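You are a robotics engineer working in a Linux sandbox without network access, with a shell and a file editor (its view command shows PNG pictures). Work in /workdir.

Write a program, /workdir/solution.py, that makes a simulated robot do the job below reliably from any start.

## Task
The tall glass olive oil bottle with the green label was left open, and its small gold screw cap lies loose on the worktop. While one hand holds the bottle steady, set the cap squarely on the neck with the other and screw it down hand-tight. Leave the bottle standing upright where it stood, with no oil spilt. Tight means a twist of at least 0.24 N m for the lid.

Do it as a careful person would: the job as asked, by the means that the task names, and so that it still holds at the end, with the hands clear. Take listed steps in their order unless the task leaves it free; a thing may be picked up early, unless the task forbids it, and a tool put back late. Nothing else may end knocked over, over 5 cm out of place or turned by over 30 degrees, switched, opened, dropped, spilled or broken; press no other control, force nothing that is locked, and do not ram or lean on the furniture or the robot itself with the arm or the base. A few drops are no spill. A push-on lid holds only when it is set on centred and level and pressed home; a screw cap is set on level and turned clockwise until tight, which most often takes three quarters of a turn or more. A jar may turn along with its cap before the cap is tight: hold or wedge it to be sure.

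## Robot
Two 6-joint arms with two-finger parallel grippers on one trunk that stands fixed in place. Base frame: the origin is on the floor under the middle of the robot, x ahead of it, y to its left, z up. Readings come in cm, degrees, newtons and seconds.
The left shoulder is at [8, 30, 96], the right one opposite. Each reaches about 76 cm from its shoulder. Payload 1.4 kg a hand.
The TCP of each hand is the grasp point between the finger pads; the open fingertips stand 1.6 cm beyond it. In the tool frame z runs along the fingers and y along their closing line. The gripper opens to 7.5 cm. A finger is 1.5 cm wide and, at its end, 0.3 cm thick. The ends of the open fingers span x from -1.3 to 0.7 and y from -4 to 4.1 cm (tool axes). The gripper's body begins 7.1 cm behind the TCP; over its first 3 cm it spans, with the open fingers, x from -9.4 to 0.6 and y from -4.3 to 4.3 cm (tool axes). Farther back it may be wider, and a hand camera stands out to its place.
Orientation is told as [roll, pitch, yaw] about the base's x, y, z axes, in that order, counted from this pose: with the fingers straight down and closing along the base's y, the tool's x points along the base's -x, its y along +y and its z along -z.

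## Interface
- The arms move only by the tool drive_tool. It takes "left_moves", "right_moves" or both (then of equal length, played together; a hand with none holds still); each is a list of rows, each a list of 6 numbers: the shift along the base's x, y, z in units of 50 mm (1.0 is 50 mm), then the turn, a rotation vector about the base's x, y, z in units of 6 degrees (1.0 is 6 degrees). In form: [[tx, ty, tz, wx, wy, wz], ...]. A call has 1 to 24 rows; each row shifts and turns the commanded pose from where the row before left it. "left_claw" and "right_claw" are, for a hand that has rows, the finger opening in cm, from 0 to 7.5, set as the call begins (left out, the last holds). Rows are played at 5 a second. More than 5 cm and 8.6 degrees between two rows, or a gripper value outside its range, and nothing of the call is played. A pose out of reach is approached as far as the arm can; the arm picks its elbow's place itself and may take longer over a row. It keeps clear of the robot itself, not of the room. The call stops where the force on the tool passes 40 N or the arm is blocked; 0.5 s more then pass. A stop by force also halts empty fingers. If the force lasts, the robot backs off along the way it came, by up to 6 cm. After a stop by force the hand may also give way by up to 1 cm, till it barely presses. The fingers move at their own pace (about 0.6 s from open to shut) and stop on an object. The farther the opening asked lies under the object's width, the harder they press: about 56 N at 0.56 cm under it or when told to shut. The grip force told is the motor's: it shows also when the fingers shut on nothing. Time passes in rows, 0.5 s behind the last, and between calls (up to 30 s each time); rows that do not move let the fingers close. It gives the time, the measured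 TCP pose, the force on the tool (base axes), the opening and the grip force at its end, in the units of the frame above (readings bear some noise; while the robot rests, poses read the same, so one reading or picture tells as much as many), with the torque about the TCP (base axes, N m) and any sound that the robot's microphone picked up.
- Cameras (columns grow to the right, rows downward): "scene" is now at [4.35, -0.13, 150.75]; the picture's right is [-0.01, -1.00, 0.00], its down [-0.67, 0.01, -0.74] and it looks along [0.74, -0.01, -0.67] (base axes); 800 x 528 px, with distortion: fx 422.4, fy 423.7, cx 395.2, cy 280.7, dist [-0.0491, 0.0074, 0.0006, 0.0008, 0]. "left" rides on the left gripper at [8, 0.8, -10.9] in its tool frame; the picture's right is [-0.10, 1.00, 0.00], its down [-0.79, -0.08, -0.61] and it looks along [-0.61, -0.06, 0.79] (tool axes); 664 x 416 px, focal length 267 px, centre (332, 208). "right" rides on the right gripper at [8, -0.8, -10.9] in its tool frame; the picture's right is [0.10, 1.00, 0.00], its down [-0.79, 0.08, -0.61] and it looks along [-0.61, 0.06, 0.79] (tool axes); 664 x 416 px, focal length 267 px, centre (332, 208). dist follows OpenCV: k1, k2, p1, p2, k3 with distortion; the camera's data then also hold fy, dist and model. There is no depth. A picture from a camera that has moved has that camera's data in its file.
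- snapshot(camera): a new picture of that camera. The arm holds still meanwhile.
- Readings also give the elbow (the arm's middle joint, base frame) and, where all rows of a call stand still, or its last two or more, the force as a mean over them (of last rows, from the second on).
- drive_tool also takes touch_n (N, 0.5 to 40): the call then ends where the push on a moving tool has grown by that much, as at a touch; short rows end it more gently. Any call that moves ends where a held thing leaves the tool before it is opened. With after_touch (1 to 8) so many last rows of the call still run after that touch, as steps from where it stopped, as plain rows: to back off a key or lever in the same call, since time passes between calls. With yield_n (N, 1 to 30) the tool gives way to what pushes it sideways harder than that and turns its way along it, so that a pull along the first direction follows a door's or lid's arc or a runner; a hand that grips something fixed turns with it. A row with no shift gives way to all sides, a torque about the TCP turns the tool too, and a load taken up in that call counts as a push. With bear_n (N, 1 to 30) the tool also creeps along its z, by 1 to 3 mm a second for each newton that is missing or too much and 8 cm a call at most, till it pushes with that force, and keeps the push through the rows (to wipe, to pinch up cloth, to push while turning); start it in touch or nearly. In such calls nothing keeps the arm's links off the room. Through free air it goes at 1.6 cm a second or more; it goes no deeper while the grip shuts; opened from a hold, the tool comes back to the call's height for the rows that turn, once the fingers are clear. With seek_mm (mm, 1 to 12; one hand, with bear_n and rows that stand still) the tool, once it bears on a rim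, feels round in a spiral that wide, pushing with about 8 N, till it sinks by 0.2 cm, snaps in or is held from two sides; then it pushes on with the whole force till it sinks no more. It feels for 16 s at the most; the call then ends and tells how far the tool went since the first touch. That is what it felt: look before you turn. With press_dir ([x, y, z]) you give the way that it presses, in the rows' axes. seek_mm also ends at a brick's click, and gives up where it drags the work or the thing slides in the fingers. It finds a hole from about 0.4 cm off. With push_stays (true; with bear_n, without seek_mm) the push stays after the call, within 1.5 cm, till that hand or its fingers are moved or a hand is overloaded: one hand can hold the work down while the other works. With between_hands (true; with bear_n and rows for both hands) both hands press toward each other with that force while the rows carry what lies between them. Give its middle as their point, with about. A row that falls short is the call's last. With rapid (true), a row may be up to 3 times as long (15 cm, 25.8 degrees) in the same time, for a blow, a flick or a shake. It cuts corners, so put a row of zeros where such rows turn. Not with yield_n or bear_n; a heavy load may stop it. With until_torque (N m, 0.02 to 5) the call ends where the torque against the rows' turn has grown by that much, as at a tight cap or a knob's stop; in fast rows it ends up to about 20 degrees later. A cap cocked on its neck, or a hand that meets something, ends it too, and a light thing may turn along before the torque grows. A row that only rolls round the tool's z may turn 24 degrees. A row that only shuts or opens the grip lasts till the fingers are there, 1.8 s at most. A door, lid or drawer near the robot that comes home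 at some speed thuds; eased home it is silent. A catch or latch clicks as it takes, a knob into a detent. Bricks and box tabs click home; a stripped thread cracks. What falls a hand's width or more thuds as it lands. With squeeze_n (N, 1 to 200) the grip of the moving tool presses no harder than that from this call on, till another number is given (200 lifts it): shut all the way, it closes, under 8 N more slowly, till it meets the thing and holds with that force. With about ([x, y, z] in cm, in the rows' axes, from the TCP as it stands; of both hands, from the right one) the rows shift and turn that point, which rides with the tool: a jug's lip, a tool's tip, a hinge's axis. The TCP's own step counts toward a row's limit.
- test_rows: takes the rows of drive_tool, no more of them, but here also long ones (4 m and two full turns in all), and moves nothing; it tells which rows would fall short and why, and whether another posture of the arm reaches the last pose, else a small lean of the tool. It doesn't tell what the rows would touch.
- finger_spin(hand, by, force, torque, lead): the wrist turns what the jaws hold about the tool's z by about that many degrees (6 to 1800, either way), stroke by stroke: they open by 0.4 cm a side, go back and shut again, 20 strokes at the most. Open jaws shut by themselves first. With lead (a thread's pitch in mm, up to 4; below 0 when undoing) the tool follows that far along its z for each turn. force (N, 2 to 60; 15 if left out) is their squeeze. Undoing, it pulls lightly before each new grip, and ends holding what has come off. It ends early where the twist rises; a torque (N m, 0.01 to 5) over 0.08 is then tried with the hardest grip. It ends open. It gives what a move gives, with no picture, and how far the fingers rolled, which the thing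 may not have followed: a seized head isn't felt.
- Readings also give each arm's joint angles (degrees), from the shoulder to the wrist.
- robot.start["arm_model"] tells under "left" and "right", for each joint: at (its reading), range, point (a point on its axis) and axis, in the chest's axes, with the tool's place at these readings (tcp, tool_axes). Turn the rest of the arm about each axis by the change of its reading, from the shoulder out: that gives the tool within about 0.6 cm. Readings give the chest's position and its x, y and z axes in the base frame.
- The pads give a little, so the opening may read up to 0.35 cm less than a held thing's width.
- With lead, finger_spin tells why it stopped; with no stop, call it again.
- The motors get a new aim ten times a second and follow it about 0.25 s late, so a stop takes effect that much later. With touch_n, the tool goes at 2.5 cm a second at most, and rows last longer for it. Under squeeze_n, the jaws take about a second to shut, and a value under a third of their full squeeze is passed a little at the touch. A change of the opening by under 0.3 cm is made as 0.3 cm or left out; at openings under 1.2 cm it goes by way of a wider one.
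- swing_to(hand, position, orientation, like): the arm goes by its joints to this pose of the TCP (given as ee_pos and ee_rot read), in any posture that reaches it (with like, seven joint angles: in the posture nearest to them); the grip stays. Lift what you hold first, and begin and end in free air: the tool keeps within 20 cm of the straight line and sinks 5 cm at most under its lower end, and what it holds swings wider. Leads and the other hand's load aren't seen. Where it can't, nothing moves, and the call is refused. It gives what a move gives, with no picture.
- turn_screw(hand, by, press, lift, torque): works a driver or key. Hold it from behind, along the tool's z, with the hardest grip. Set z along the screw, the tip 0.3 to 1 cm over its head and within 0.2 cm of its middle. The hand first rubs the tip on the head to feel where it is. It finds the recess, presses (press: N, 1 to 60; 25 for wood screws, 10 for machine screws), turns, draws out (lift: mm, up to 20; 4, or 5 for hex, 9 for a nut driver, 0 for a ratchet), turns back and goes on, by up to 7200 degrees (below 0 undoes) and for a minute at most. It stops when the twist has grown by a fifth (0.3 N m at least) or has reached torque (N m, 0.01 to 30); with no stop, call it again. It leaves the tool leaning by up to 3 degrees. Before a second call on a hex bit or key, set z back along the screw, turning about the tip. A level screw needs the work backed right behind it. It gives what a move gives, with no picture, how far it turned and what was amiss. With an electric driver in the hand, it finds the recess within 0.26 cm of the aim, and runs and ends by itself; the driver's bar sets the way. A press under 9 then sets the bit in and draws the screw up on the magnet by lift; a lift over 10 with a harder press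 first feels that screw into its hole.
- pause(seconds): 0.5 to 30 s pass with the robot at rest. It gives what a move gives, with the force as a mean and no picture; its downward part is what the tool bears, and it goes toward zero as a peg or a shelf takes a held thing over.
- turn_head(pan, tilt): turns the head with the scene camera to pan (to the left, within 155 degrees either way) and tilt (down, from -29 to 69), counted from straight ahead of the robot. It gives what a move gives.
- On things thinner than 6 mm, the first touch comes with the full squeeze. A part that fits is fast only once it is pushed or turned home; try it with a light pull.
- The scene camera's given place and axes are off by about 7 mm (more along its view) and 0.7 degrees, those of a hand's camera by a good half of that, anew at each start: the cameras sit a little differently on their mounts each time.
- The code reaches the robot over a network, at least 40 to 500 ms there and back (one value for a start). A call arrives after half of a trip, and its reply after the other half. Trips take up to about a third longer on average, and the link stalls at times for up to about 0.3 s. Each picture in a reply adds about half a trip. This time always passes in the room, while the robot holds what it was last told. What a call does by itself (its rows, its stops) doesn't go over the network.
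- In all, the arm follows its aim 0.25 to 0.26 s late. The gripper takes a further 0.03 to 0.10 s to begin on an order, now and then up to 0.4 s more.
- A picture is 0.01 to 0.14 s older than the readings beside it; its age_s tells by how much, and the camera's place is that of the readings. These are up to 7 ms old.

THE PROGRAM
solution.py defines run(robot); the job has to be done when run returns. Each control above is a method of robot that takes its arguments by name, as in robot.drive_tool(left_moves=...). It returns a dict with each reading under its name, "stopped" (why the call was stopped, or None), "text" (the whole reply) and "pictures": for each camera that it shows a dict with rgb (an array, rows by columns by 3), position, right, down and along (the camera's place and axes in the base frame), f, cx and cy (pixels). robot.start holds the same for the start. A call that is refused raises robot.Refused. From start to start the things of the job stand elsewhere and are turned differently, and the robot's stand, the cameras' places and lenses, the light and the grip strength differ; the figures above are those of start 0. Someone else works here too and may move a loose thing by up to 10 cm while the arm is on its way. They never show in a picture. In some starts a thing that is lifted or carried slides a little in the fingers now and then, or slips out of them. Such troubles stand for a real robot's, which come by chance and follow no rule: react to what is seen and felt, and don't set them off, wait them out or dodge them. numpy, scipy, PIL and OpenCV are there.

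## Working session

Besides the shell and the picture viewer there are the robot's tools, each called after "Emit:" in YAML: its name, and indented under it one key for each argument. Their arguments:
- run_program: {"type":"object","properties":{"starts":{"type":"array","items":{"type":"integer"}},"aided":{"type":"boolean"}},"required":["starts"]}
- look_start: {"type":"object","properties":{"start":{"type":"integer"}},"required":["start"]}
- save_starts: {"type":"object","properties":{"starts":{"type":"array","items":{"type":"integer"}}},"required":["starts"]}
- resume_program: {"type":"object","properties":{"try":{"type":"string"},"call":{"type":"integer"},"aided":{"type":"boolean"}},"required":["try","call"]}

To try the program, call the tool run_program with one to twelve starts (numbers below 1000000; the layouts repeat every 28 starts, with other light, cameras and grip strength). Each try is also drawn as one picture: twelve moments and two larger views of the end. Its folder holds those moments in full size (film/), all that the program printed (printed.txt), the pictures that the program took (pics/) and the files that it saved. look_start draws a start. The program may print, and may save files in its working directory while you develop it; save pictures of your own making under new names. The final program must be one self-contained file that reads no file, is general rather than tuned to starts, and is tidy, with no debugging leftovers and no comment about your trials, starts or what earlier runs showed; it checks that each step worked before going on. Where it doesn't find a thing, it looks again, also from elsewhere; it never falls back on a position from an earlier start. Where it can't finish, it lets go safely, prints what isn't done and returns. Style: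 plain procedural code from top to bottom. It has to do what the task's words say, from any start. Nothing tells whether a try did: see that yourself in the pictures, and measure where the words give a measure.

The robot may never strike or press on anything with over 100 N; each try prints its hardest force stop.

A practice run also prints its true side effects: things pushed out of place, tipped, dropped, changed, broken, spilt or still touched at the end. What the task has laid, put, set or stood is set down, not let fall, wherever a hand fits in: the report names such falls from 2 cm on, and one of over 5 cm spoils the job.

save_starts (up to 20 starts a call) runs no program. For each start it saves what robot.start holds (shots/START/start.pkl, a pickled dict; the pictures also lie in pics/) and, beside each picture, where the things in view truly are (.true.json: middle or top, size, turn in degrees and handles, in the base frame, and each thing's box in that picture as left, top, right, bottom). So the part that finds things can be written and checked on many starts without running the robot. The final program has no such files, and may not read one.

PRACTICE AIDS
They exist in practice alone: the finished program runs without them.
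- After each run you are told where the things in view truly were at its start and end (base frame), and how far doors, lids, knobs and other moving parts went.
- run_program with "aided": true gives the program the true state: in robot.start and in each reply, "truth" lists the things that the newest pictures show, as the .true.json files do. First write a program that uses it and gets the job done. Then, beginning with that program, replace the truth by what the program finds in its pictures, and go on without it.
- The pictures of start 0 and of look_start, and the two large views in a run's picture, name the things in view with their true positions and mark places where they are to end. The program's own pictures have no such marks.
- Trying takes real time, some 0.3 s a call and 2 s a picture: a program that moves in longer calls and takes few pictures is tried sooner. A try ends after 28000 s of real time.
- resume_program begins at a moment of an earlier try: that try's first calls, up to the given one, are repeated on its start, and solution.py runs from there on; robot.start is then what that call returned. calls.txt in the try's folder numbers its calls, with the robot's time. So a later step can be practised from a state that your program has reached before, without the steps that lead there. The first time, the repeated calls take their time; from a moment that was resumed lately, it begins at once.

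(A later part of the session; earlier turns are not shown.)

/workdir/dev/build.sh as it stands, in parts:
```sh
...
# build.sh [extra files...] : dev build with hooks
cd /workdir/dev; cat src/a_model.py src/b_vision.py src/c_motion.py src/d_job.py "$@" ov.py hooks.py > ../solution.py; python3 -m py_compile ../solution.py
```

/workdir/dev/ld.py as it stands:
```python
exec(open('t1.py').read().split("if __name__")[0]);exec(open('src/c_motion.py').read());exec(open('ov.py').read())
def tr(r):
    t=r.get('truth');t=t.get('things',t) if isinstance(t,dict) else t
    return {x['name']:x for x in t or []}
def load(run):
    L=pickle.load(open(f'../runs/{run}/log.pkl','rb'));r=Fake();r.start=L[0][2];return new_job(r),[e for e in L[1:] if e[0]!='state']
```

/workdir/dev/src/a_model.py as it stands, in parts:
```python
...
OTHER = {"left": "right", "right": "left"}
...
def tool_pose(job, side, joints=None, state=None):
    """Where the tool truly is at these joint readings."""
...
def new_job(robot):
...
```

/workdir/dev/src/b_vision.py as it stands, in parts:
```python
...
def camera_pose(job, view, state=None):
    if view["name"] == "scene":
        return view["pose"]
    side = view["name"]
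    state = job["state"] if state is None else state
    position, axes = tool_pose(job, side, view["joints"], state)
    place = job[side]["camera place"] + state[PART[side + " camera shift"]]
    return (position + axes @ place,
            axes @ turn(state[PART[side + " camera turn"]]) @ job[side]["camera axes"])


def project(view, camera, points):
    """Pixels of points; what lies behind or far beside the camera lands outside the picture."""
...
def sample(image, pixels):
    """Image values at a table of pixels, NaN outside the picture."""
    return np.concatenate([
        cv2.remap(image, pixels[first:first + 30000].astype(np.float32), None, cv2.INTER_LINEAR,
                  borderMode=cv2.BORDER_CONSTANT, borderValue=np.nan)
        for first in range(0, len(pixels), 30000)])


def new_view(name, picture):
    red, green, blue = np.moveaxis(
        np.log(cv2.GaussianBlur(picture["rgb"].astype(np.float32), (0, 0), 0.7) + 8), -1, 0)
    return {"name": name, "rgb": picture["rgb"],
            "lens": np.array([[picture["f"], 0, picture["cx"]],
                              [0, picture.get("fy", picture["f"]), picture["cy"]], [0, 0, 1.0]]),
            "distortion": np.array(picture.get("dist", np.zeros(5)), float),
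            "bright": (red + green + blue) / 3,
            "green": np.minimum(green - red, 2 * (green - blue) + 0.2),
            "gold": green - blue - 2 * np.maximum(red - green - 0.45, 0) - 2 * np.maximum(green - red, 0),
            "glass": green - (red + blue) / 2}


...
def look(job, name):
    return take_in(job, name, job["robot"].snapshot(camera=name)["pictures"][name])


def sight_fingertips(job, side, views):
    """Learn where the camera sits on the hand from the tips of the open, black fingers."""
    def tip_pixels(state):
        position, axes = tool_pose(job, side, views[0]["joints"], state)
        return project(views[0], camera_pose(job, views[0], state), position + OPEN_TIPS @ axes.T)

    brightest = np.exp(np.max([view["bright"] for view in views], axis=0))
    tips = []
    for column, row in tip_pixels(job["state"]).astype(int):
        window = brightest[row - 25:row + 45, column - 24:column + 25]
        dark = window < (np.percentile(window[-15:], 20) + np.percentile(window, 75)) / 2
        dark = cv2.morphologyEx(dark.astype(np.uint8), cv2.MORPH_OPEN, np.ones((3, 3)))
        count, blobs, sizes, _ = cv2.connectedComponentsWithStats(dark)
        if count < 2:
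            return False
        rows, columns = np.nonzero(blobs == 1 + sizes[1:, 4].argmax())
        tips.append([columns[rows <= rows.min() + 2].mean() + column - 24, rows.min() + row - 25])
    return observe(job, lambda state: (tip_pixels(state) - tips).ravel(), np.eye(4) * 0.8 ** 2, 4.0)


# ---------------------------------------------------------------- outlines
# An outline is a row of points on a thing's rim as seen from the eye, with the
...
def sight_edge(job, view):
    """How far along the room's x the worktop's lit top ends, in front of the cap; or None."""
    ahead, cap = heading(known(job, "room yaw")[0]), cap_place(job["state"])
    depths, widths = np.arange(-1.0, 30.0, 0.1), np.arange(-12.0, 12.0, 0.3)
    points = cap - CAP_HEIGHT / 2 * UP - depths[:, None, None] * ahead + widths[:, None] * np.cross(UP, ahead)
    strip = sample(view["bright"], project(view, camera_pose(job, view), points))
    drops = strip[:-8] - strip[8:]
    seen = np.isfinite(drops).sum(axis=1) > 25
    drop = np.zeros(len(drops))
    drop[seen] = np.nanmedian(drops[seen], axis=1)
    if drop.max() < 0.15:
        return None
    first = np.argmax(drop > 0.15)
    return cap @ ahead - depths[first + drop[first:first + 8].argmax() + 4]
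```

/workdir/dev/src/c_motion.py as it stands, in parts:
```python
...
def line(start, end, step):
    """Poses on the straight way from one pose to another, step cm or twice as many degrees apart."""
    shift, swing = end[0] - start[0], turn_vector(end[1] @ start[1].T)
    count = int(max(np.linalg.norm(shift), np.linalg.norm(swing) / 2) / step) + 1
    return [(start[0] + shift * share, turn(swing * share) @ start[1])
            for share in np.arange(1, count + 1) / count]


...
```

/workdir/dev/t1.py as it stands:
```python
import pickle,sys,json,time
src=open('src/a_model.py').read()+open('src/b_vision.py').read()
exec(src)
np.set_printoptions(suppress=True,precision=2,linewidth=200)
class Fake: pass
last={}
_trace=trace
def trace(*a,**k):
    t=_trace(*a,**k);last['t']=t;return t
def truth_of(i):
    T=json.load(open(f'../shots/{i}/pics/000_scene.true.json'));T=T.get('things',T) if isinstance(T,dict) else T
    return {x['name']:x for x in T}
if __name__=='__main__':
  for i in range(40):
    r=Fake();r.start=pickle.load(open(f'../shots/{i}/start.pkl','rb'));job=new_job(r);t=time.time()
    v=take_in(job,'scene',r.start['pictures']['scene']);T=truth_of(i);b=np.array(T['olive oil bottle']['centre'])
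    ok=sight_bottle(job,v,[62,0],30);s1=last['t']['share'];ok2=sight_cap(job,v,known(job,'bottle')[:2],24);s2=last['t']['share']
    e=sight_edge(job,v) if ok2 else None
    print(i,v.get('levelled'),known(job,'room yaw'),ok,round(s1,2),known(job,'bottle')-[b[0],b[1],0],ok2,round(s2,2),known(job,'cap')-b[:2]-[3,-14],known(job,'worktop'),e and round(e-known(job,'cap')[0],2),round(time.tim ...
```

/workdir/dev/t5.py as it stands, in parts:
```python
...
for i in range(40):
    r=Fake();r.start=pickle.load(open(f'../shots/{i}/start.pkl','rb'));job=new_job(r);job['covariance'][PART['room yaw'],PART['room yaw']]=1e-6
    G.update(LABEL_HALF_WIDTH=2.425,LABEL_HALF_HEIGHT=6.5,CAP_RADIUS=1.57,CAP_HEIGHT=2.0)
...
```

Emit:
run_program:
  starts: [17,2,16]
  aided: true

```text
start 17: the program crashed; ended at 122 s after 68 calls; force stops 0; side effects: none; picture: runs/008_start17/film.png
truly, at the start (base frame, cm): olive oil bottle middle [62.0, 0.0, 105.4], turned -90.0 degrees; oven temperature dial middle [55.2, 53.0, 81.8], turned to 0.0 degrees (shut 0.0, open 260.0); lid middle [65.0, -14.0, 92.0], turned -90.0 degrees; crockery cupboard door middle [59.4, -37.2, 51.4], turned to 0.0 degrees (shut 0.0, open 108.0); top tool unit drawer middle [79.2, 14.9, 78.6], slid to 0.0 (shut 0.0, open 47.5)
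truly, at the end (base frame, cm): olive oil bottle middle [62.0, 0.0, 105.4], turned -90.0 degrees; lid middle [61.7, -15.7, 92.0], turned -87.0 degrees; measuring jug middle [97.0, -18.0, 98.2], turned -70.0 degrees; top tool unit drawer middle [79.2, 14.9, 78.6], slid to 0.0 (shut 0.0, open 47.5)
truly, parts that move: oven temperature dial turns from 0 (shut) to 260 (open) degrees: 0 at the start, 0 to 0 on the way, 0 at the end; crockery cupboard door turns from 0 (shut) to 108 (open) degrees: 0 at the start, 0 to 0 on the way, 0 at the end; top tool unit drawer slides from 0 (shut) to 475 (open) mm: 0 at the start, 0 to 0 on the way, 0 at the end; kitchen scale tare button slides from 0 (shut) to 2 (open) mm: -0 at the start, -0 to -0 on the way, -0 at the end; second tool unit drawer slides from 0 (shut) to 475 (open) mm: 0 at the start, 0 to 0 on the way, 0 at the end
Traceback (most recent call last):
  File "solution.py", line 1046, in run
    try: _run(Spy(robot))
         ~~~~^^^^^^^^^^^^
  File "solution.py", line 983, in run
    side=pick_up_cap(job);say('capper',side,known(job,'held cap'))
  File "solution.py", line 914, in pick_up_cap
    raise Trouble("the cap could not be gripped")
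<run_path>.Trouble: the cap could not be gripped

start 2: the program ran to its end; ended at 100 s after 65 calls; force stops 0; side effects: oil is still touched; oil/cap is still touched; picture: runs/008_start2/film.png
truly, at the start (base frame, cm): olive oil bottle middle [57.0, 10.0, 105.4], turned -90.0 degrees; lid middle [60.0, -4.0, 92.0], turned -90.0 degrees; top tool unit drawer middle [74.2, 24.9, 78.6], slid to 0.0 (shut 0.0, open 47.5); crockery cupboard door middle [54.4, -27.2, 51.4], turned to 0.0 degrees (shut 0.0, open 108.0); second tool unit drawer middle [74.2, 24.9, 64.1], slid to 0.0 (shut 0.0, open 47.5)
truly, at the end (base frame, cm): olive oil bottle middle [57.0, 10.0, 105.4], turned -90.0 degrees; lid middle [56.9, 10.0, 122.6], turned -61.0 degrees; top tool unit drawer middle [74.2, 24.9, 78.6], slid to 0.0 (shut 0.0, open 47.5); cooking spray can middle [86.5, 32.5, 100.1], turned -90.0 degrees; measuring jug middle [92.0, -8.0, 98.2], turned -70.0 degrees; spray button middle [86.5, 32.5, 110.3], slid to -0.0 (shut 0.0, open 0.3); second tool unit drawer middle [74.2, 24.9, 64.1], slid to 0.0 (shut 0.0, open 47.5); tongs middle [101.7, 9.4, 92.5], turned -2.0 degrees
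truly, parts that move: top tool unit drawer slides from 0 (shut) to 475 (open) mm: 0 at the start, 0 to 0 on the way, 0 at the end; crockery cupboard door turns from 0 (shut) to 108 (open) degrees: 0 at the start, 0 to 0 on the way, 0 at the end; second tool unit drawer slides from 0 (shut) to 475 (open) mm: 0 at the start, 0 to 0 on the way, 0 at the end; oven temperature dial turns from 0 (shut) to 260 (open) degrees: 0 at the start, 0 to 0 on the way, 0 at the end; kitchen scale tare button slides from 0 (shut) to 2 (open) mm: -0 at the start, -0 to -0 on the way, -0 at the end; spray button slides from 0 (shut) to 3 (open) mm: -0 at the start, -0 to -0 on the way, -0 at the end

start 16: the program crashed; ended at 93 s after 48 calls; force stops 0; side effects: oil is still touched; oil/cap is still touched; picture: runs/008_start16/film.png
truly, at the start (base frame, cm): olive oil bottle middle [67.0, 0.0, 105.4], turned -90.0 degrees; oven temperature dial middle [60.2, 53.0, 81.8], turned to 0.0 degrees (shut 0.0, open 260.0); lid middle [70.0, -14.0, 92.0], turned -90.0 degrees
truly, at the end (base frame, cm): olive oil bottle middle [67.0, 0.0, 105.4], turned -90.0 degrees; lid middle [67.8, -0.9, 120.8], turned -92.0 degrees; top tool unit drawer middle [84.2, 14.9, 78.6], slid to 0.0 (shut 0.0, open 47.5); cooking spray can middle [96.5, 22.5, 100.1], turned -90.0 degrees; spray button middle [96.5, 22.5, 110.3], slid to -0.0 (shut 0.0, open 0.3); measuring jug middle [102.0, -18.0, 98.2], turned -70.0 degrees; second tool unit drawer middle [84.2, 14.9, 64.1], slid to 0.0 (shut 0.0, open 47.5); silicone spatula middle [108.3, 10.0, 91.8], turned -10.0 degrees
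truly, parts that move: oven temperature dial turns from 0 (shut) to 260 (open) degrees: 0 at the start, 0 to 0 on the way, 0 at the end; top tool unit drawer slides from 0 (shut) to 475 (open) mm: 0 at the start, 0 to 0 on the way, 0 at the end; kitchen scale tare button slides from 0 (shut) to 2 (open) mm: -0 at the start, -0 to -0 on the way, -0 at the end; second tool unit drawer slides from 0 (shut) to 475 (open) mm: 0 at the start, 0 to 0 on the way, 0 at the end; spray button slides from 0 (shut) to 3 (open) mm: -0 at the start, -0 to -0 on the way, -0 at the end
Traceback (most recent call last):
  File "solution.py", line 1046, in run
    try: _run(Spy(robot))
         ~~~~^^^^^^^^^^^^
  File "solution.py", line 988, in run
    P=cap_pose(job,M+up*UP,yaw);go(job,side,P,1.5);settle(job,side,P);look(job,side);truth_servo(job,side)
                                ~~^^^^^^^^^^^^^^^^
  File "solution.py", line 710, in go
    raise Trouble(f"the {side} arm was stopped on its way: {stopped}")
<run_path>.Trouble: the right arm was stopped on its way: right hand out of reach, approached as far as the arm can
```

```bash
cd /workdir; cat > dev/lg.sh <<'E'
#!/bin/bash
# lg.sh run [sed range]
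sed -n "${2:-1,\$}p" /workdir/runs/$1/log.txt | sed -E "s/(left|right) joints allow a turn about the tool's z of: \[[^]]*\]//; s/np.float64//g; s/ +/ /g; s/\[ /[/g; s/lag \[[^]]*\] //" | cut -c1-${3:-200}
E
chmod +x dev/lg.sh; dev/lg.sh 008_start17 1,95
```

```text
#1 look scene True ('oli', [62.0, 0.0, 105.4], -90.0, 0) ('lid', [65.0, -14.0, 92.0], -90.0, 0)
 trace green 0.77 [61.34 -0.31 102.62 1.11]
 learn True -> [61.34 -0.31 101. 1.11]
 trace gold 1.0 [65.57 -14.28 92.3 ]
 learn True -> [65.57 -14.28 92. ]
 edge 55.70505754372517
#2 t3.4 l n8 p [35.94 28.05 105.22] a [-9.5 59.8 0.2] F [-1. 0. -1.] T [0.03 -0.01 0.01] w 7.5 
#3 t5.7 r n8 p [35.9 -28.03 105.06] a [10.1 60.1 0.2] F [-1. -1. -2.] T [-0.01 0. -0.06] w 7.5 
#4 t8.5 l n10 p [43.69 9.55 105.49] a [-28.4 32.8 -0. ] F [-0. 2. 1.] T [0.03 0.08 -0.05] w 7.5 
#5 look left True ('oli', [62.0, 0.0, 105.4], -90.0, 0) ('lid', [65.0, -14.0, 92.0], -90.0, 0)
 tips True [0.6 -0.13 -0.63]
 trace green 0.85 [62.45 -0.4 101.03 0.16]
 learn True -> [62.4 -0.41 101.03 -0.07]
 trace gold 1.0 [65.6 -14.99 91.97]
 learn True -> [65.46 -14.82 92.02]
 edge 55.10452649345884
#6 t12.1 l n9 p [36.3 27.98 105.06] a [-10.3 59.9 -0.2] F [-2. -1. -2.] T [0.01 -0.07 0.04] w 7.5 
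#7 t14.8 r n10 p [44.65 -9.72 105.51] a [27.6 32.7 -0.1] F [-3. -2. 0.] T [0.05 0.01 0.06] w 7.5 
#8 look right True ('oli', [62.0, 0.0, 105.4], -90.0, 0) ('lid', [65.0, -14.0, 92.0], -90.0, 0)
 tips False [0. 0. 0.]
 trace green 0.96 [63.21 0.16 101.25 -0.61]
 learn True -> [62.68 -0.18 101.03 0.25]
 trace gold 1.0 [65.99 -14. 92.02]
 learn True -> [65.65 -14.12 92.03]
 edge 55.31751287343285
#9 t18.5 r n9 p [35.82 -27.98 105.35] a [10.1 59.6 0. ] F [0. 1. -2.] T [0.02 -0.06 -0.04] w 7.5 
 plan_capper () ('right', 3)
 plan_grip ('right',) ((14.91616535852128), 45, 0.0)
 plan_grip ('right',) ((17.400829386259797), 45, 0.0)
 plan_grip ('right',) ((17.400829386259797), 3, 0.0)
 plan_fetch ('right',) ('right', ((14.91616535852128), 45, 0.0))
#10 t21.9 r n12 p [58.93 -15.82 99.19] a [14.8 44.9 -0.1] F [-10. -4. -3.] T [0. -0.03 0.03] w 7.5 
#11 look right None ('oli', [62.0, 0.0, 105.4], -90.0, 0) ('lid', [65.0, -14.0, 92.0], -90.0, 0)
 trace gold 1.0 [65.54 -14.23 92.15]
 learn True -> [65.64 -14.15 92.04]
#12 t24.0 r n4 p [63.64 -14.55 95.85] a [14.8 43.8 -0.1] F [-7. -2. -2.] T [0.03 -0.06 -0.01] w 7.5 
#13 look right None ('oli', [62.0, 0.0, 105.4], -90.0, 0) ('lid', [65.0, -14.0, 92.0], -90.0, 0)
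 trace gold 1.0 [65.58 -14.19 92.05]
 learn True -> [65.61 -14.17 92.05]
#14 t25.7 r n2 p [64.35 -14.39 95.65] a [14.7 44.8 -0.1] F [-7. -2. -2.] T [0.02 -0.04 -0.02] w 7.5 
#15 t27.6 r n6 p [65.64 -14.09 93.15] a [14.7 44.9 -0.1] F [-7. -1. -1.] T [-0.05 0.06 -0.04] w 7.5 
 settled 0.11 [0.03 0.08 0.08] [-0.07 -0.09 -0.1 ]
#16 t31.3 r n6 p [66.13 -13.89 93.6 ] a [15.4 43.6 0.1] F [11. 4. 2.] T [0. 0.08 -0.05] w 0.9 {'right_claw': 0.0, 'squeeze_n': 25} stopped in row 1 (right hand): the held thing left the tool; the comm
#17 t33.1 r n3 p [66.15 -13.89 93.55] a [15.4 43.6 0.1] F [3. 1. 1.] T [-0.01 0.01 0.02] w 7.47 {'right_claw': 7.5} 
#18 t34.8 r n5 p [63.33 -14.67 97.5 ] a [15.4 44.4 0.2] F [8. 2. 1.] T [-0.03 -0.04 -0.01] w 7.47 
 plan_capper () ('right', 3)
 plan_grip ('right',) ((14.888281384889805), 45, 0.0)
 plan_grip ('right',) ((17.377341646229556), 45, 0.0)
 plan_grip ('right',) ((17.377341646229556), 3, 0.0)
 plan_fetch ('right',) ('right', ((14.888281384889805), 45, 0.0))
#19 t36.2 r n3 p [58.79 -15.98 98.65] a [15. 45.2 -0. ] F [5. 1. 2.] T [-0.04 0.03 0.03] w 7.47 
#20 look right None ('oli', [62.0, 0.0, 105.4], -90.0, 0) ('lid', [64.4, -14.6, 92.0], -100.0, 0)
 trace gold 1.0 [65.01 -14.74 92.21]
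 learn True -> [65.54 -14.2 92.06]
#21 t38.4 r n4 p [63.31 -14.8 95.45] a [15.1 44.4 0.3] F [-6. -2. -2.] T [-0.01 -0.05 0. ] w 7.47 
#22 look right None ('oli', [62.0, 0.0, 105.4], -90.0, 0) ('lid', [64.4, -14.6, 92.0], -100.0, 0)
 trace gold 1.0 [64.98 -14.52 92.14]
 learn True -> [65.37 -14.27 92.07]
#23 t40.1 r n2 p [64.01 -14.64 95.56] a [14.8 44.9 -0.1] F [-7. -2. -2.] T [0.02 -0.06 -0.04] w 7.47 
#24 t42.0 r n6 p [65.3 -14.33 93.05] a [14.7 45.1 -0.1] F [-7. -2. -1.] T [-0.03 0.08 -0.06] w 7.47 
 settled 0.11 [-0.07 -0.06 -0.05] [-0.11 0.06 -0.1 ]
#25 t47.4 r n6 p [65.72 -14.26 93.06] a [15. 44.4 -0. ] F [-3. -0. -0.] T [0.03 -0.03 -0.01] w 0.0 {'right_claw': 0.0, 'squeeze_n': 25} 
#26 t49.1 r n3 p [65.74 -14.33 92.9 ] a [15.1 44.4 0.2] F [-1. -1. 0.] T [-0.01 -0.02 0.01] w 7.5 {'right_claw': 7.5} 
#27 t50.8 r n5 p [62.95 -15.11 97.3 ] a [15.1 44.9 0.2] F [6. 2. 2.] T [-0.02 -0.05 -0.04] w 7.5 
 plan_capper () ('right', 3)
 plan_grip ('right',) ((14.847221080297807), 45, 0.0)
 plan_grip ('right',) ((17.29056157222045), 45, 0.0)
 plan_grip ('right',) ((17.29056157222045), 3, 0.0)
 plan_fetch ('right',) ('right', ((14.847221080297807), 45, 0.0))
#28 t52.4 r n3 p [58.53 -16.23 98.71] a [14.9 45.4 0.1] F [6. 2. 2.] T [-0.01 0.09 0.06] w 7.5 
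#29 look right None ('oli', [62.0, 0.0, 105.4], -90.0, 0) ('lid', [63.4, -15.2, 92.0], -112.0, 0)
 trace gold 1.0 [64.08 -15.03 92.26]
 learn True -> [65.24 -14.31 92.09]
#30 t54.5 r n4 p [63.25 -14.95 95.55] a [14.7 44.2 -0.1] F [-6. -3. -2.] T [0.02 -0.04 0.03] w 7.5 
#31 look right None ('oli', [62.0, 0.0, 105.4], -90.0, 0) ('lid', [63.4, -15.2, 92.0], -112.0, 0)
 trace gold 0.97 [63.94 -14.79 92.41]
 learn True -> [64.99 -14.36 92.11]
#32 t56.2 r n2 p [63.7 -14.79 95.51] a [14.6 45.1 -0. ] F [-6. -3. -1.] T [0.02 -0.05 0. ] w 7.5 
#33 t58.1 r n6 p [65. -14.43 93.1 ] a [14.7 45. -0.1] F [-7. -2. -1.] T [0.03 0.04 -0.01] w 7.5 
 settled 0.09 [0.01 -0.08 -0.04] [-0.05 -0.01 -0.1 ]
#34 t63.4 r n6 p [65.45 -14.18 93.24] a [15.3 44.1 -0.1] F [4. 1. 1.] T [-0.06 0.12 0.05] w 0.0 {'right_claw': 0.0, 'squeeze_n': 25} 
#35 t65.2 r n3 p [65.27 -14.23 92.95] a [15.3 44.5 -0.1] F [-4. -1. 0.] T [0. -0.04 -0.03] w 7.47 {'right_claw': 7.5} 
#36 t66.9 r n5 p [62.4 -15. 97.22] a [15.2 45.2 -0.1] F [7. 2. 1.] T [0.02 -0.09 -0.01] w 7.47 
 plan_capper () ('right', 3)
 plan_grip ('right',) ((14.862376199534944), 45, 0.0)
 plan_grip ('right',) ((17.19951527366993), 45, 0.0)
 plan_grip ('right',) ((17.19951527366993), 3, 0.0)
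 plan_fetch ('right',) ('right', ((14.862376199534944), 45, 0.0))
#37 t68.4 r n3 p [58.2 -16.19 98.62] a [14.5 45.8 -0.3] F [6. 2. 1.] T [-0.02 0.09 0.04] w 7.47 
#38 look right None ('oli', [62.0, 0.0, 105.4], -90.0, 0) ('lid', [62.9, -15.3, 92.0], -109.0, 0)
 trace gold 1.0 [63.66 -14.89 92.53]
 learn True -> [64.9 -14.37 92.14]
#39 t70.5 r n4 p [62.67 -14.98 95.31] a [15.2 44.7 0.1] F [-12. -2. -3.] T [-0.01 -0.01 -0.02] w 7.47 
#40 look right None ('oli', [62.0, 0.0, 105.4], -90.0, 0) ('lid', [62.9, -15.3, 92.0], -109.0, 0)
 trace gold 0.97 [63.65 -14.89 92.4 ]
```

View /workdir/runs/008_start17/traces0.png

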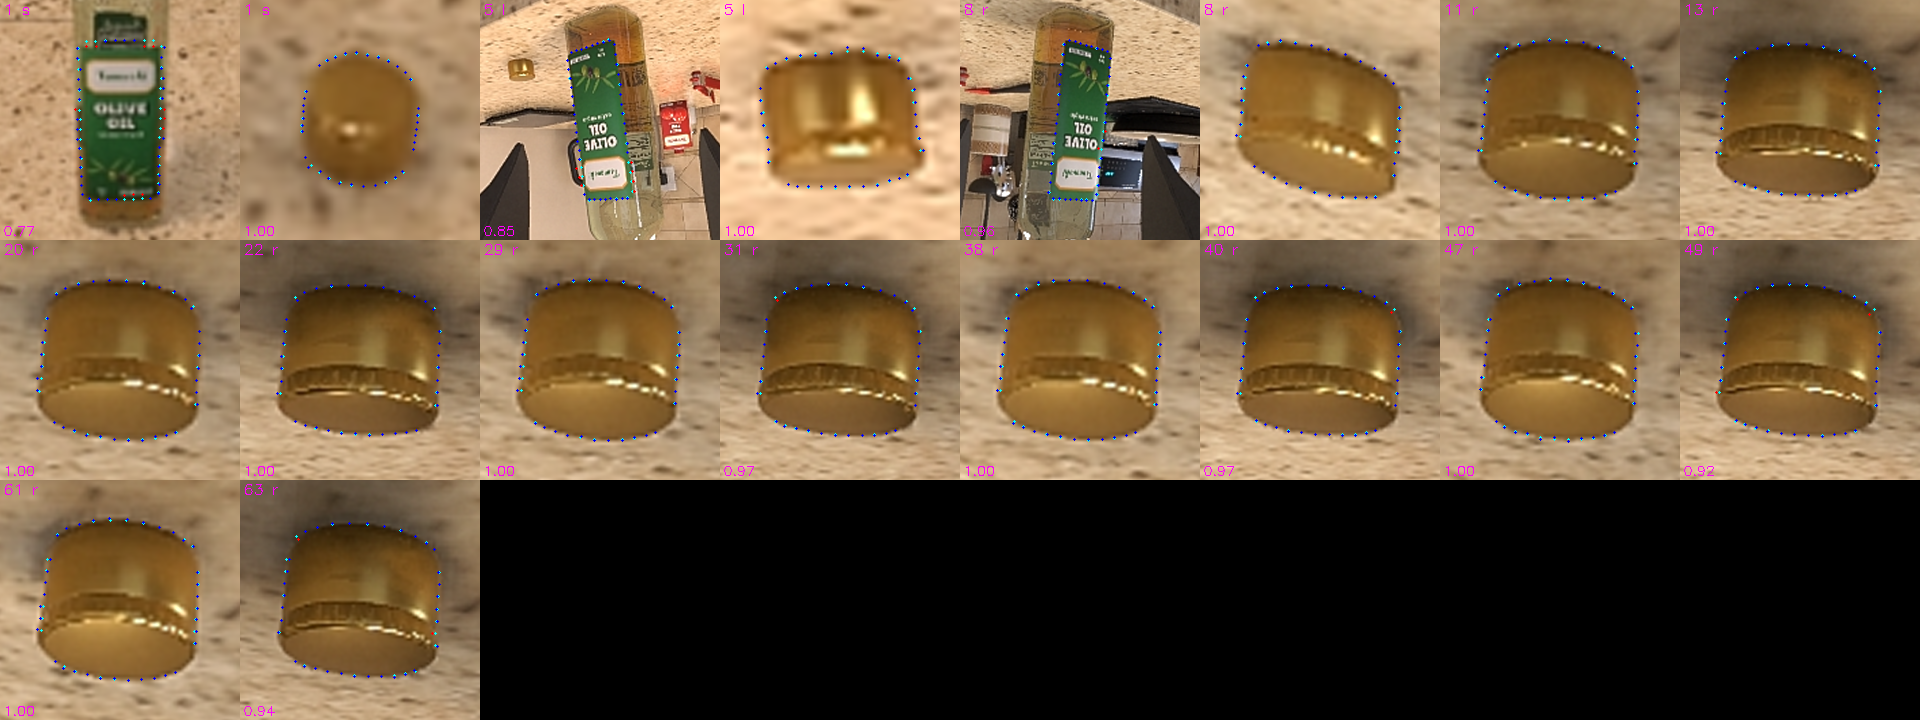

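```bash
cd /workdir; python3 - <<'E'
import cv2,numpy as np,glob
T=[]
for r in ('008_start17','008_start2','008_start16'):
    for s in ('left','right'):
        fs=sorted(glob.glob(f'runs/{r}/pics/*{s}.png'))[:2]
        im=[cv2.imread(f)[140:250,220:440] for f in fs]
        T.append(np.hstack([cv2.resize(i,None,fx=2,fy=2) for i in im+[np.maximum(*im)]]))
cv2.imwrite('/tmp/m.png',np.vstack(T))
E
grep -h tips runs/008*/log.txt; dev/lg.sh 008_start2 18,200 170
```

```text
   tips True [-0.6  0.   0.3]
   tips True [-0.26 -0.05  0.51]
   tips True [ 0.6  -0.13 -0.63]
   tips False [0. 0. 0.]
   tips True [-0.01 -0.29  0.57]
   tips True [ 0.12 -0.18  0.58]
#7 t13.4 r n12 p [41.52 -2.23 105.8 ] a [37.9 32.3 0.1] F [-3. -3. -2.] T [0.01 0.06 0.01] w 7.49 
#8 look right True ('oli', [57.0, 10.0, 105.4], -90.0, 0) ('lid', [60.0, -4.0, 92.0], -90.0, 0)
 tips True [0.12 -0.18 0.58]
 trace green 0.96 [57.45 9.82 101.09 -0.63]
 learn True -> [57.38 9.92 101.06 -0.26]
 trace gold 0.88 [59.72 -4.11 92.39]
 learn True -> [60.36 -4.01 92.06]
 edge None
#9 t17.3 r n12 p [36.07 -28.22 104.84] a [9. 60.5 -0.8] F [-4. 1. -4.] T [0.01 -0.04 -0.07] w 7.49 
 plan_capper () ('left', 3)
 plan_grip ('right',) ((25.546510649470058), 45, 0.0)
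 plan_grip ('right',) ((29.02134674068092), 45, 0.0)
 plan_grip ('left',) ((-24.24507683888475), 3, 0.0)
 plan_fetch ('left',) ('right', ((25.546510649470058), 45, 0.0))
#10 t20.6 r n13 p [53.98 -6.85 99.02] a [25.6 45.2 0. ] F [-5. -3. -2.] T [-0.01 0.07 -0.02] w 7.49 
#11 look right None ('oli', [57.0, 10.0, 105.4], -90.0, 0) ('lid', [60.0, -4.0, 92.0], -90.0, 0)
 trace gold 0.94 [60.17 -3.84 91.97]
 learn True -> [60.3 -3.92 92.07]
#12 t22.4 r n4 p [57.93 -4.88 95.25] a [26.1 45.3 0.5] F [-6. -3. -2.] T [-0.02 0.03 -0.08] w 7.49 
#13 look right None ('oli', [57.0, 10.0, 105.4], -90.0, 0) ('lid', [60.0, -4.0, 92.0], -90.0, 0)
 trace gold 0.97 [60.24 -3.97 92.16]
 learn True -> [60.27 -3.91 92.1 ]
#14 t23.8 r n2 p [58.98 -4.54 95.65] a [25.4 45.1 -0.3] F [-4. -2. -0.] T [0.03 -0.02 -0.03] w 7.49 
#15 t25.6 r n6 p [60.37 -3.84 93.45] a [25.4 44.6 0.1] F [-4. -1. 1.] T [-0.06 0.05 -0.01] w 7.49 
#16 t26.8 r n3 p [60.38 -3.84 92.76] a [25.5 44.9 -0.1] F [-5. -3. 1.] T [0.04 -0.08 -0.02] w 7.49 
#17 t28.0 r n3 p [60.26 -3.82 92.82] a [25.8 45.2 0.2] F [-4. -2. -2.] T [0.01 -0.06 -0.02] w 7.49 
#18 t29.2 r n3 p [60.27 -3.81 93.3 ] a [25.8 45.3 0.3] F [-2. -1. -1.] T [0.01 -0.05 0.04] w 7.49 
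#19 t30.4 r n3 p [60.26 -3.89 93.27] a [25.6 45.5 -0.1] F [-3. -2. 0.] T [0.06 0.02 -0.05] w 7.49 
 settled 0.14 [-0.02 0.03 0.14] [-0.24 0.39 0.1 ]
#20 t34.4 r n6 p [60.21 -3.97 92.97] a [25.4 45.7 -0.3] F [-4. -1. -1.] T [0.03 -0.02 -0.02] w 3.2 {'right_claw': 0.0, 'squeeze_n': 25} 
#21 t35.8 r n4 p [60.13 -4.02 93.54] a [25.3 46.3 -0.4] F [-5. -2. -1.] T [-0.01 -0.05 -0.03] w 3.2 
#22 t37.3 r n5 p [54.2 -3.22 93.14] a [29.3 46.1 -0. ] F [-0. -1. -2.] T [-0.02 -0.05 -0.02] w 3.2 
#23 t38.5 r n3 p [54.47 -3.06 93. ] a [29. 45.1 -0. ] F [2. 1. 0.] T [0. 0.04 0.02] w 3.2 
 settled 0.08 [-0.08 -0.01 0.03] [-0.06 0.03 -0. ]
#24 t40.3 r n3 p [54.47 -3.06 92.99] a [29. 45.1 -0.1] F [0. 0. 0.] T [0. 0.03 -0.02] w 7.49 {'right_claw': 7.5} 
#25 t41.9 r n5 p [51.92 -4.45 97.64] a [29. 45.4 -0.1] F [4. 2. 1.] T [0.04 -0.02 0.02] w 7.49 
#26 t45.1 r n13 p [35.82 -28.06 104.78] a [9.7 60.4 -0.3] F [-0. 1. -3.] T [-0.07 -0.08 -0.08] w 7.49 
 plan_capper () ('left', 3)
 plan_grip ('left',) ((-24.21573992899574), 3, 0.0)
#27 t48.7 l n14 p [48.18 -0.1 99.01] a [-24.2 30.1 0.1] F [-4. 3. -1.] T [0. 0.05 -0.03] w 7.49 
#28 look left True ('oli', [57.0, 10.0, 105.4], -90.0, 0) ('lid', [54.5, -3.1, 92.0], -86.0, 0)
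 trace gold 1.0 [54.7 -3.18 92.02]
 learn True -> [54.61 -3.13 92.08]
#29 t50.5 l n4 p [52.41 -1.96 95.25] a [-24.2 29.9 0. ] F [-4. 3. 0.] T [0.08 0.06 -0.01] w 7.49 
#30 look left None ('oli', [57.0, 10.0, 105.4], -90.0, 0) ('lid', [54.5, -3.1, 92.0], -86.0, 0)
 trace gold 0.94 [54.51 -3.1 92.04]
 learn True -> [54.57 -3.11 92.09]
#31 t53.5 l n10 p [52.67 -2.21 93.27] a [-24.1 3.1 -0.1] F [-0. 1. 2.] T [0.01 0.08 0.02] w 7.49 
#32 t55.1 l n5 p [54.53 -3.12 92.4 ] a [-24.2 3. -0.1] F [-4. 2. 2.] T [-0.05 -0.05 0.02] w 7.49 
 settled 0.04 [-0.03 -0.01 0.01] [-0.09 0.09 0.02]
#33 t59.1 l n6 p [54.62 -3.14 92.21] a [-24.2 3.3 -0. ] F [-2. 1. 1.] T [-0.05 -0.03 -0.02] w 3.16 {'left_claw': 0.0, 'squeeze_n': 25} 
capper left [0.13 0. -0.05 3. ]
#34 t60.5 l n4 p [54.59 -3.08 94.05] a [-24.1 3.5 0.1] F [-1. 0. -1.] T [-0.06 -0.02 0.02] w 3.16 
#35 t63.8 l n13 p [54.71 -3.17 121.61] a [-24.4 3.6 -0. ] F [-3. 3. -4.] T [-0.04 -0.14 -0.02] w 3.16 
#36 t65.3 l n5 p [52.96 4.29 123.87] a [-21.5 3.4 0.1] F [4. -3. 3.] T [-0.04 -0.05 0.04] w 3.16 
#37 look left True ('oli', [57.0, 10.0, 105.4], -90.0, 0) ('lid', [52.4, 4.3, 123.7], -84.0, 0)
 plan_hold ('right',) (array([56.89, 10. , 98.59]), array([-0.36, 0. , 0. ]))
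#38 t69.7 r n17 p [43.84 10.08 98.48] a [-0.1 0.1 -0.1] F [-2. -4. 0.] T [-0.02 0.02 0.04] w 7.49 
#39 look right True ('oli', [57.0, 10.0, 105.4], -90.0, 0) ('lid', [52.4, 4.3, 123.7], -84.0, 0)
 trace green 0.85 [57.23 10.21 101.31 -0.57]
 learn True -> [57.36 10.03 101.1 -0.17]
 plan_hold ('right',) (array([56.86, 10.04, 98.6 ]), array([-0.17, 0. , -0. ]))
#40 t71.5 r n4 p [50.43 9.81 98.58] a [-0.3 -0. -0.4] F [-4. -4. 1.] T [0.06 -0.03 -0.04] w 7.49 
#41 look right True ('oli', [57.0, 10.0, 105.4], -90.0, 0) ('lid', [52.4, 4.3, 123.7], -84.0, 0)
 trace green 0.81 [57.21 10.06 101.08 -1.13]
 learn True -> [57.34 10.05 101.1 -0.29]
 plan_hold ('right',) (array([56.84, 10.05, 98.6 ]), array([-0.29, 0. , 0. ]))
#42 t73.2 r n3 p [51.4 10.02 98.6 ] a [-0.3 -0. -0.3] F [-4. -4. 1.] T [0.02 -0.04 -0.03] w 7.49 
 settled 0.08 [0.06 -0.06 -0. ] [-0.34 -0.02 -0.03]
#43 t75.2 r n7 p [56.9 9.98 98.64] a [-0.4 0. 0.1] F [-4. -4. 0.] T [0.02 -0.05 -0.07] w 7.49 
 settled 0.1 [0.05 -0.07 0.04] [0.08 0.05 -0.07]
#44 t77.4 r n6 p [56.93 10.03 98.65] a [-0.3 0.1 0.1] F [-3. -2. 1.] T [0.01 -0.04 0.03] w 6.16 {'right_claw': 0.0, 'squeeze_n': 45} 
#45 look right True ('oli', [57.0, 10.0, 105.4], -90.0, 0) ('lid', [52.4, 4.3, 123.6], -84.0, 0)
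#46 look left True ('oli', [57.0, 10.0, 105.4], -90.0, 0) ('lid', [52.4, 4.3, 123.6], -84.0, 0)
range -51.2310932919356 8.7689067080644
#47 t80.3 l n9 p [57.47 10.04 123.83] a [-43.2 3.1 -0.1] F [-4. 0. -5.] T [-0.04 -0.04 0.04] w 3.16 
#48 t81.5 l n3 p [57.29 10.07 124. ] a [-43.2 3.5 0. ] F [-1. 0. -2.] T [-0.04 -0.02 -0.03] w 3.16 
 settled 0.11 [-0.09 0.06 -0.03] [0.33 0.31 0.04]
#49 look left True ('oli', [57.0, 10.0, 105.4], -90.0, 0) ('lid', [56.8, 10.2, 123.9], -105.0, 0)
 est rel [-0.01 0.01 3.87] true rel [-0.2 0.2 4.1] lid {'name': 'lid', 'centre': [56.8, 10.2, 123.9], 'size': [3.3, 3.3, 2.0], 'yaw': -105.0, 'tilt': 0, 'foot_top_z': [12
#50 t84.2 l n9 p [57.37 10. 123.76] a [-21. 3.1 0.1] F [5. -1. 4.] T [0.05 0.05 -0.07] w 3.16 
#51 t85.4 l n3 p [57.32 10.02 123.87] a [-21.1 3.4 -0.1] F [-3. 1. -2.] T [0. -0.05 0.05] w 3.16 
#52 t86.5 l n3 p [57.46 10.05 123.77] a [-21.4 3.1 0.1] F [1. 0. 2.] T [0.02 0.02 0. ] w 3.16 
#53 t87.7 l n3 p [57.38 10.05 123.76] a [-21.3 3.4 -0.1] F [-1. 1. -1.] T [0.01 0.03 -0.05] w 3.16 
#54 t88.9 l n3 p [57.43 10. 124.13] a [-21. 2.9 0. ] F [0. 1. 0.] T [0.02 0.09 -0.07] w 3.16 
 settled 0.11 [0.04 -0.03 0.09] [0.02 -0.07 0.22]
#55 look left True ('oli', [57.0, 10.0, 105.4], -90.0, 0) ('lid', [56.9, 10.0, 124.2], -83.0, 1)
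 est rel [0.08 -0.04 4.16] true rel [-0.1 0. 4.4] lid {'name': 'lid', 'centre': [56.9, 10.0, 124.2], 'size': [3.3, 3.3, 2.0], 'yaw': -83.0, 'tilt': 1, 'foot_top_z': [123.
#56 t91.6 l n9 p [57.34 9.98 123.73] a [0.8 3.6 0.1] F [-3. 4. -3.] T [-0.02 0. -0.04] w 3.16 
#57 t92.8 l n3 p [57.36 10.01 123.84] a [0.8 3.3 0.3] F [4. -2. 3.] T [0.03 0.03 -0.01] w 3.16 
#58 t94.0 l n3 p [57.42 9.99 124.19] a [0.8 2.7 -0.1] F [1. -1. -0.] T [0.04 0.08 0.02] w 3.16 
#59 t95.2 l n3 p [57.36 10.07 124. ] a [0.9 3.1 0. ] F [0. -1. -2.] T [0.02 -0.04 0.02] w 3.16 
 settled 0.05 [-0.03 0.02 -0.04] [0.03 0.14 0.08]
#60 look left True ('oli', [57.0, 10.0, 105.4], -90.0, 0) ('lid', [56.9, 9.9, 124.0], -61.0, 0)
 est rel [-0.01 0.02 4.03] true rel [-0.1 -0.1 4.2] lid {'name': 'lid', 'centre': [56.9, 9.9, 124.0], 'size': [3.3, 3.3, 2.0], 'yaw': -61.0, 'tilt': 0, 'foot_top_z': [122
#61 t96.6 l n3 p [57.33 10.11 122.24] a [0.9 3.3 0.2] F [4. -3. 2.] T [0.03 0.09 0.02] w 3.16 
#62 t97.8 l n3 p [57.37 10.06 122.28] a [0.6 3.3 0.2] F [-4. 1. -2.] T [0.01 -0.01 0.01] w 3.16 
#63 t99.0 l n3 p [57.48 9.99 122.79] a [0.5 2.5 -0.4] F [-2. 2. -1.] T [0.04 0. -0.05] w 3.16 
#64 t100.2 l n3 p [57.38 10.05 122.57] a [1. 3.1 0.1] F [-3. 3. -3.] T [-0.03 -0.05 -0.09] w 3.16 
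 settled 0.04 [-0.01 0.01 0.03] [0.12 0.11 0.27]
#65 look left True ('oli', [57.0, 10.0, 105.4], -90.0, 0) ('lid', [56.9, 10.0, 122.6], -61.0, 0)
 est rel [-0. -0.01 2.62] true rel [-0.1 0. 2.8] lid {'name': 'lid', 'centre': [56.9, 10.0, 122.6], 'size': [3.3, 3.3, 2.0], 'yaw': -61.0, 'tilt': 0, 'foot_top_z': [121.5
saved hover at call 65
```

View /tmp/m.png

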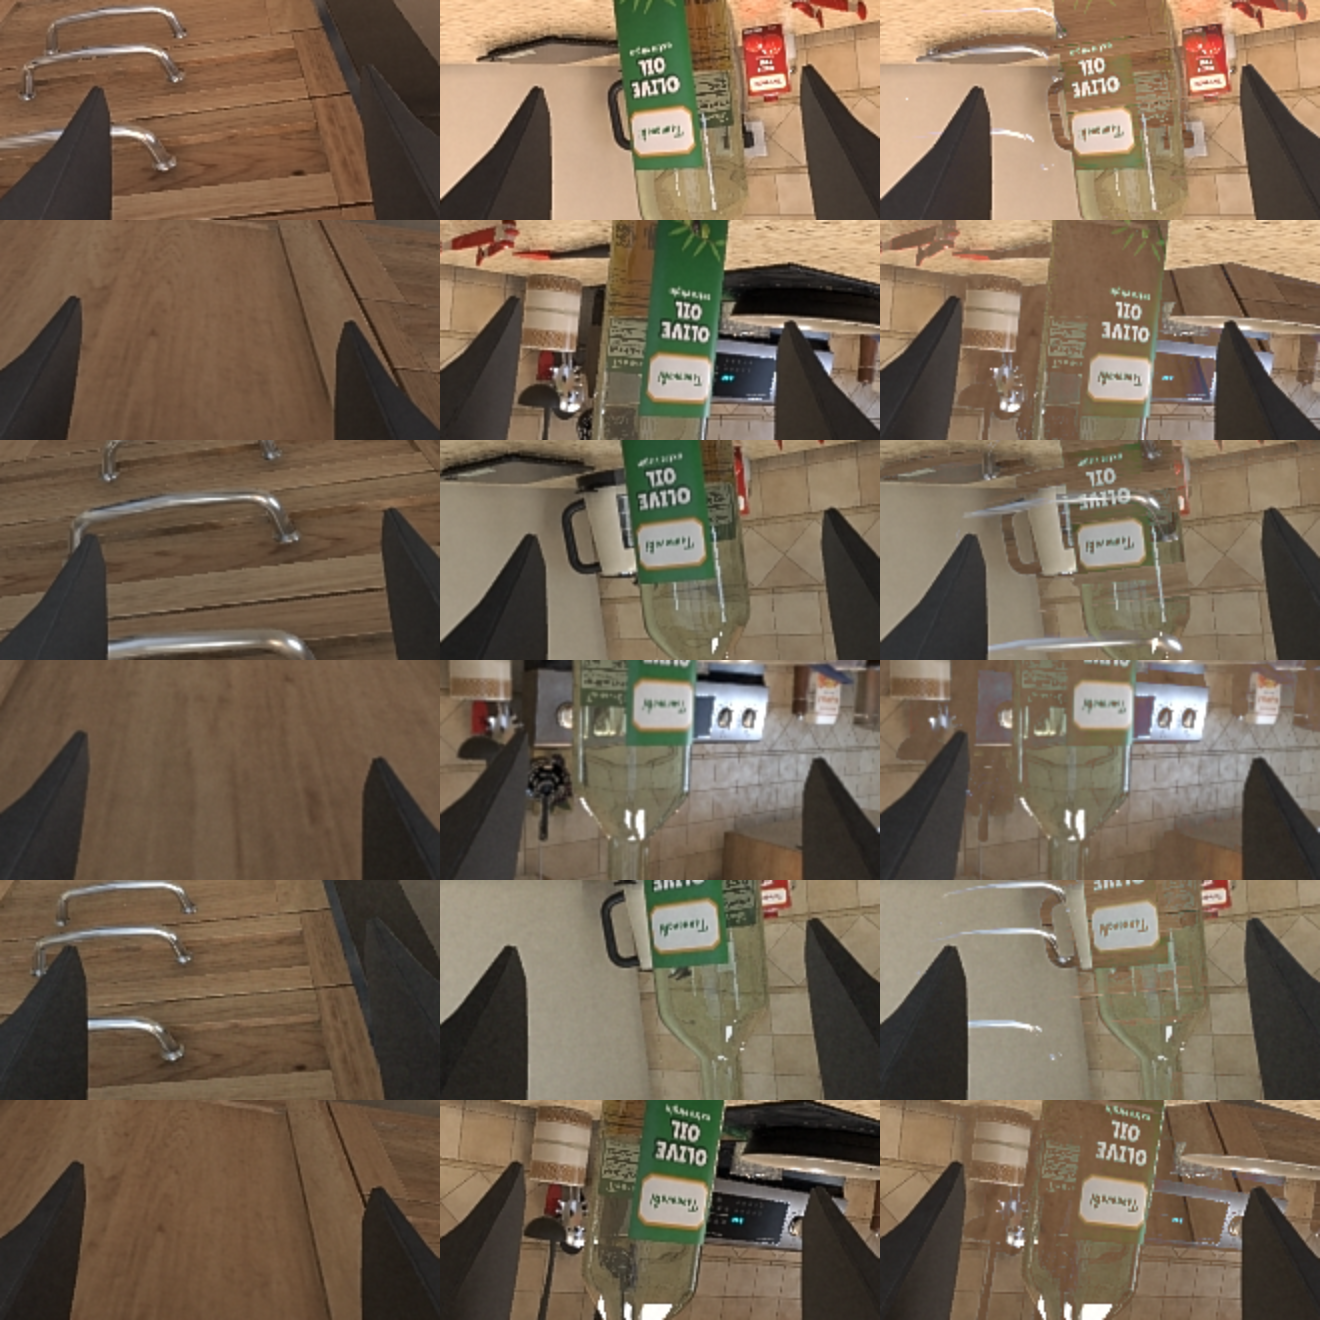

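```bash
cd /workdir/dev; python3 - <<'E'
p='src/b_vision.py';s=open(p).read()
s=s.replace('''    if view["name"] == "scene":
        return view["pose"]
    side = view["name"]
    state = job["state"] if state is None else state
    position, axes = tool_pose(job, side, view["joints"], state)
''','''    """Where a view's camera is: in the base frame, or in the tool frame for a view without joints."""
    if view["name"] == "scene":
        return view["pose"]
    side = view["name"]
    state = job["state"] if state is None else state
    position, axes = (np.zeros(3), np.eye(3)) if view["joints"] is None else tool_pose(job, side, view["joints"], state)
''')
s=s.replace('"bright": (red + green + blue) / 3,','"dark": -(red + green + blue) / 3,')
s=s.replace('strip = sample(view["bright"], project','strip = sample(view["dark"], project').replace('drops = strip[:-8] - strip[8:]','drops = strip[8:] - strip[:-8]')
a=s.index('def sight_fingertips');b=s.index('# ---------------------------------------------------------------- outlines')
s=s[:a].rstrip()+'\n\n\n'+s[b:]
open(p,'w').write(s)
E
cat > t14.py <<'E'
exec(open('ld.py').read())
import glob
# average silhouettes in the plane x=0.63 (outer) and y=3.75 (inner)
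acc=[];acc2=[]
zs=np.arange(3,-8,-0.02);ys=np.arange(2,8,0.02);xs=np.arange(2,-6,-0.02)
for i in range(40):
    r=Fake();r.start=pickle.load(open(f'../shots/{i}/start.pkl','rb'));job=new_job(r)
    for s in OTHER:
        v=new_view(s,r.start['pictures'][s]);v['joints']=None;cam=camera_pose(job,v)
        for sg in (-1,1):
            P=np.stack(np.broadcast_arrays(0.63,sg*ys[None,:],zs[:,None]),-1);acc.append(sample(v['dark'],project(v,cam,P)))
            P=np.stack(np.broadcast_arrays(xs[None,:],sg*3.75,zs[:,None]),-1);acc2.append(sample(v['dark'],project(v,cam,P)))
def show(a,u):
    m=np.nanmedian(a,0);m=np.nan_to_num((m-np.nanmin(m))/(np.nanmax(m)-np.nanmin(m))*255).astype(np.uint8);m=cv2.cvtColor(255-m,cv2.COLOR_GRAY2BGR)
    m=cv2.resize(m,None,fx=2,fy=2)
    for k in range(0,m.shape[0],100): cv2.line(m,(0,k),(2000,k),(0,0,255));cv2.putText(m,f'{zs[k//2]:.0f}',(0,k+12),0,0.5,(0,255,0))
    for k in range(0,m.shape[1],100): cv2.line(m,(k,0),(k,2000),(0,0,255));cv2.putText(m,f'{u[k//2]:.0f}',(k,30),0,0.5,(0,255,0))
    return m
cv2.imwrite('/tmp/m.png',np.hstack([show(acc,ys),show(acc2,xs)]))
E
python3 t14.py 2>&1 | tail -3
```

```text
/workdir/dev/t14.py:14: RuntimeWarning: All-NaN slice encountered
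  m=np.nanmedian(a,0);m=np.nan_to_num((m-np.nanmin(m))/(np.nanmax(m)-np.nanmin(m))*255).astype(np.uint8);m=cv2.cvtColor(255-m,cv2.COLOR_GRAY2BGR)
```

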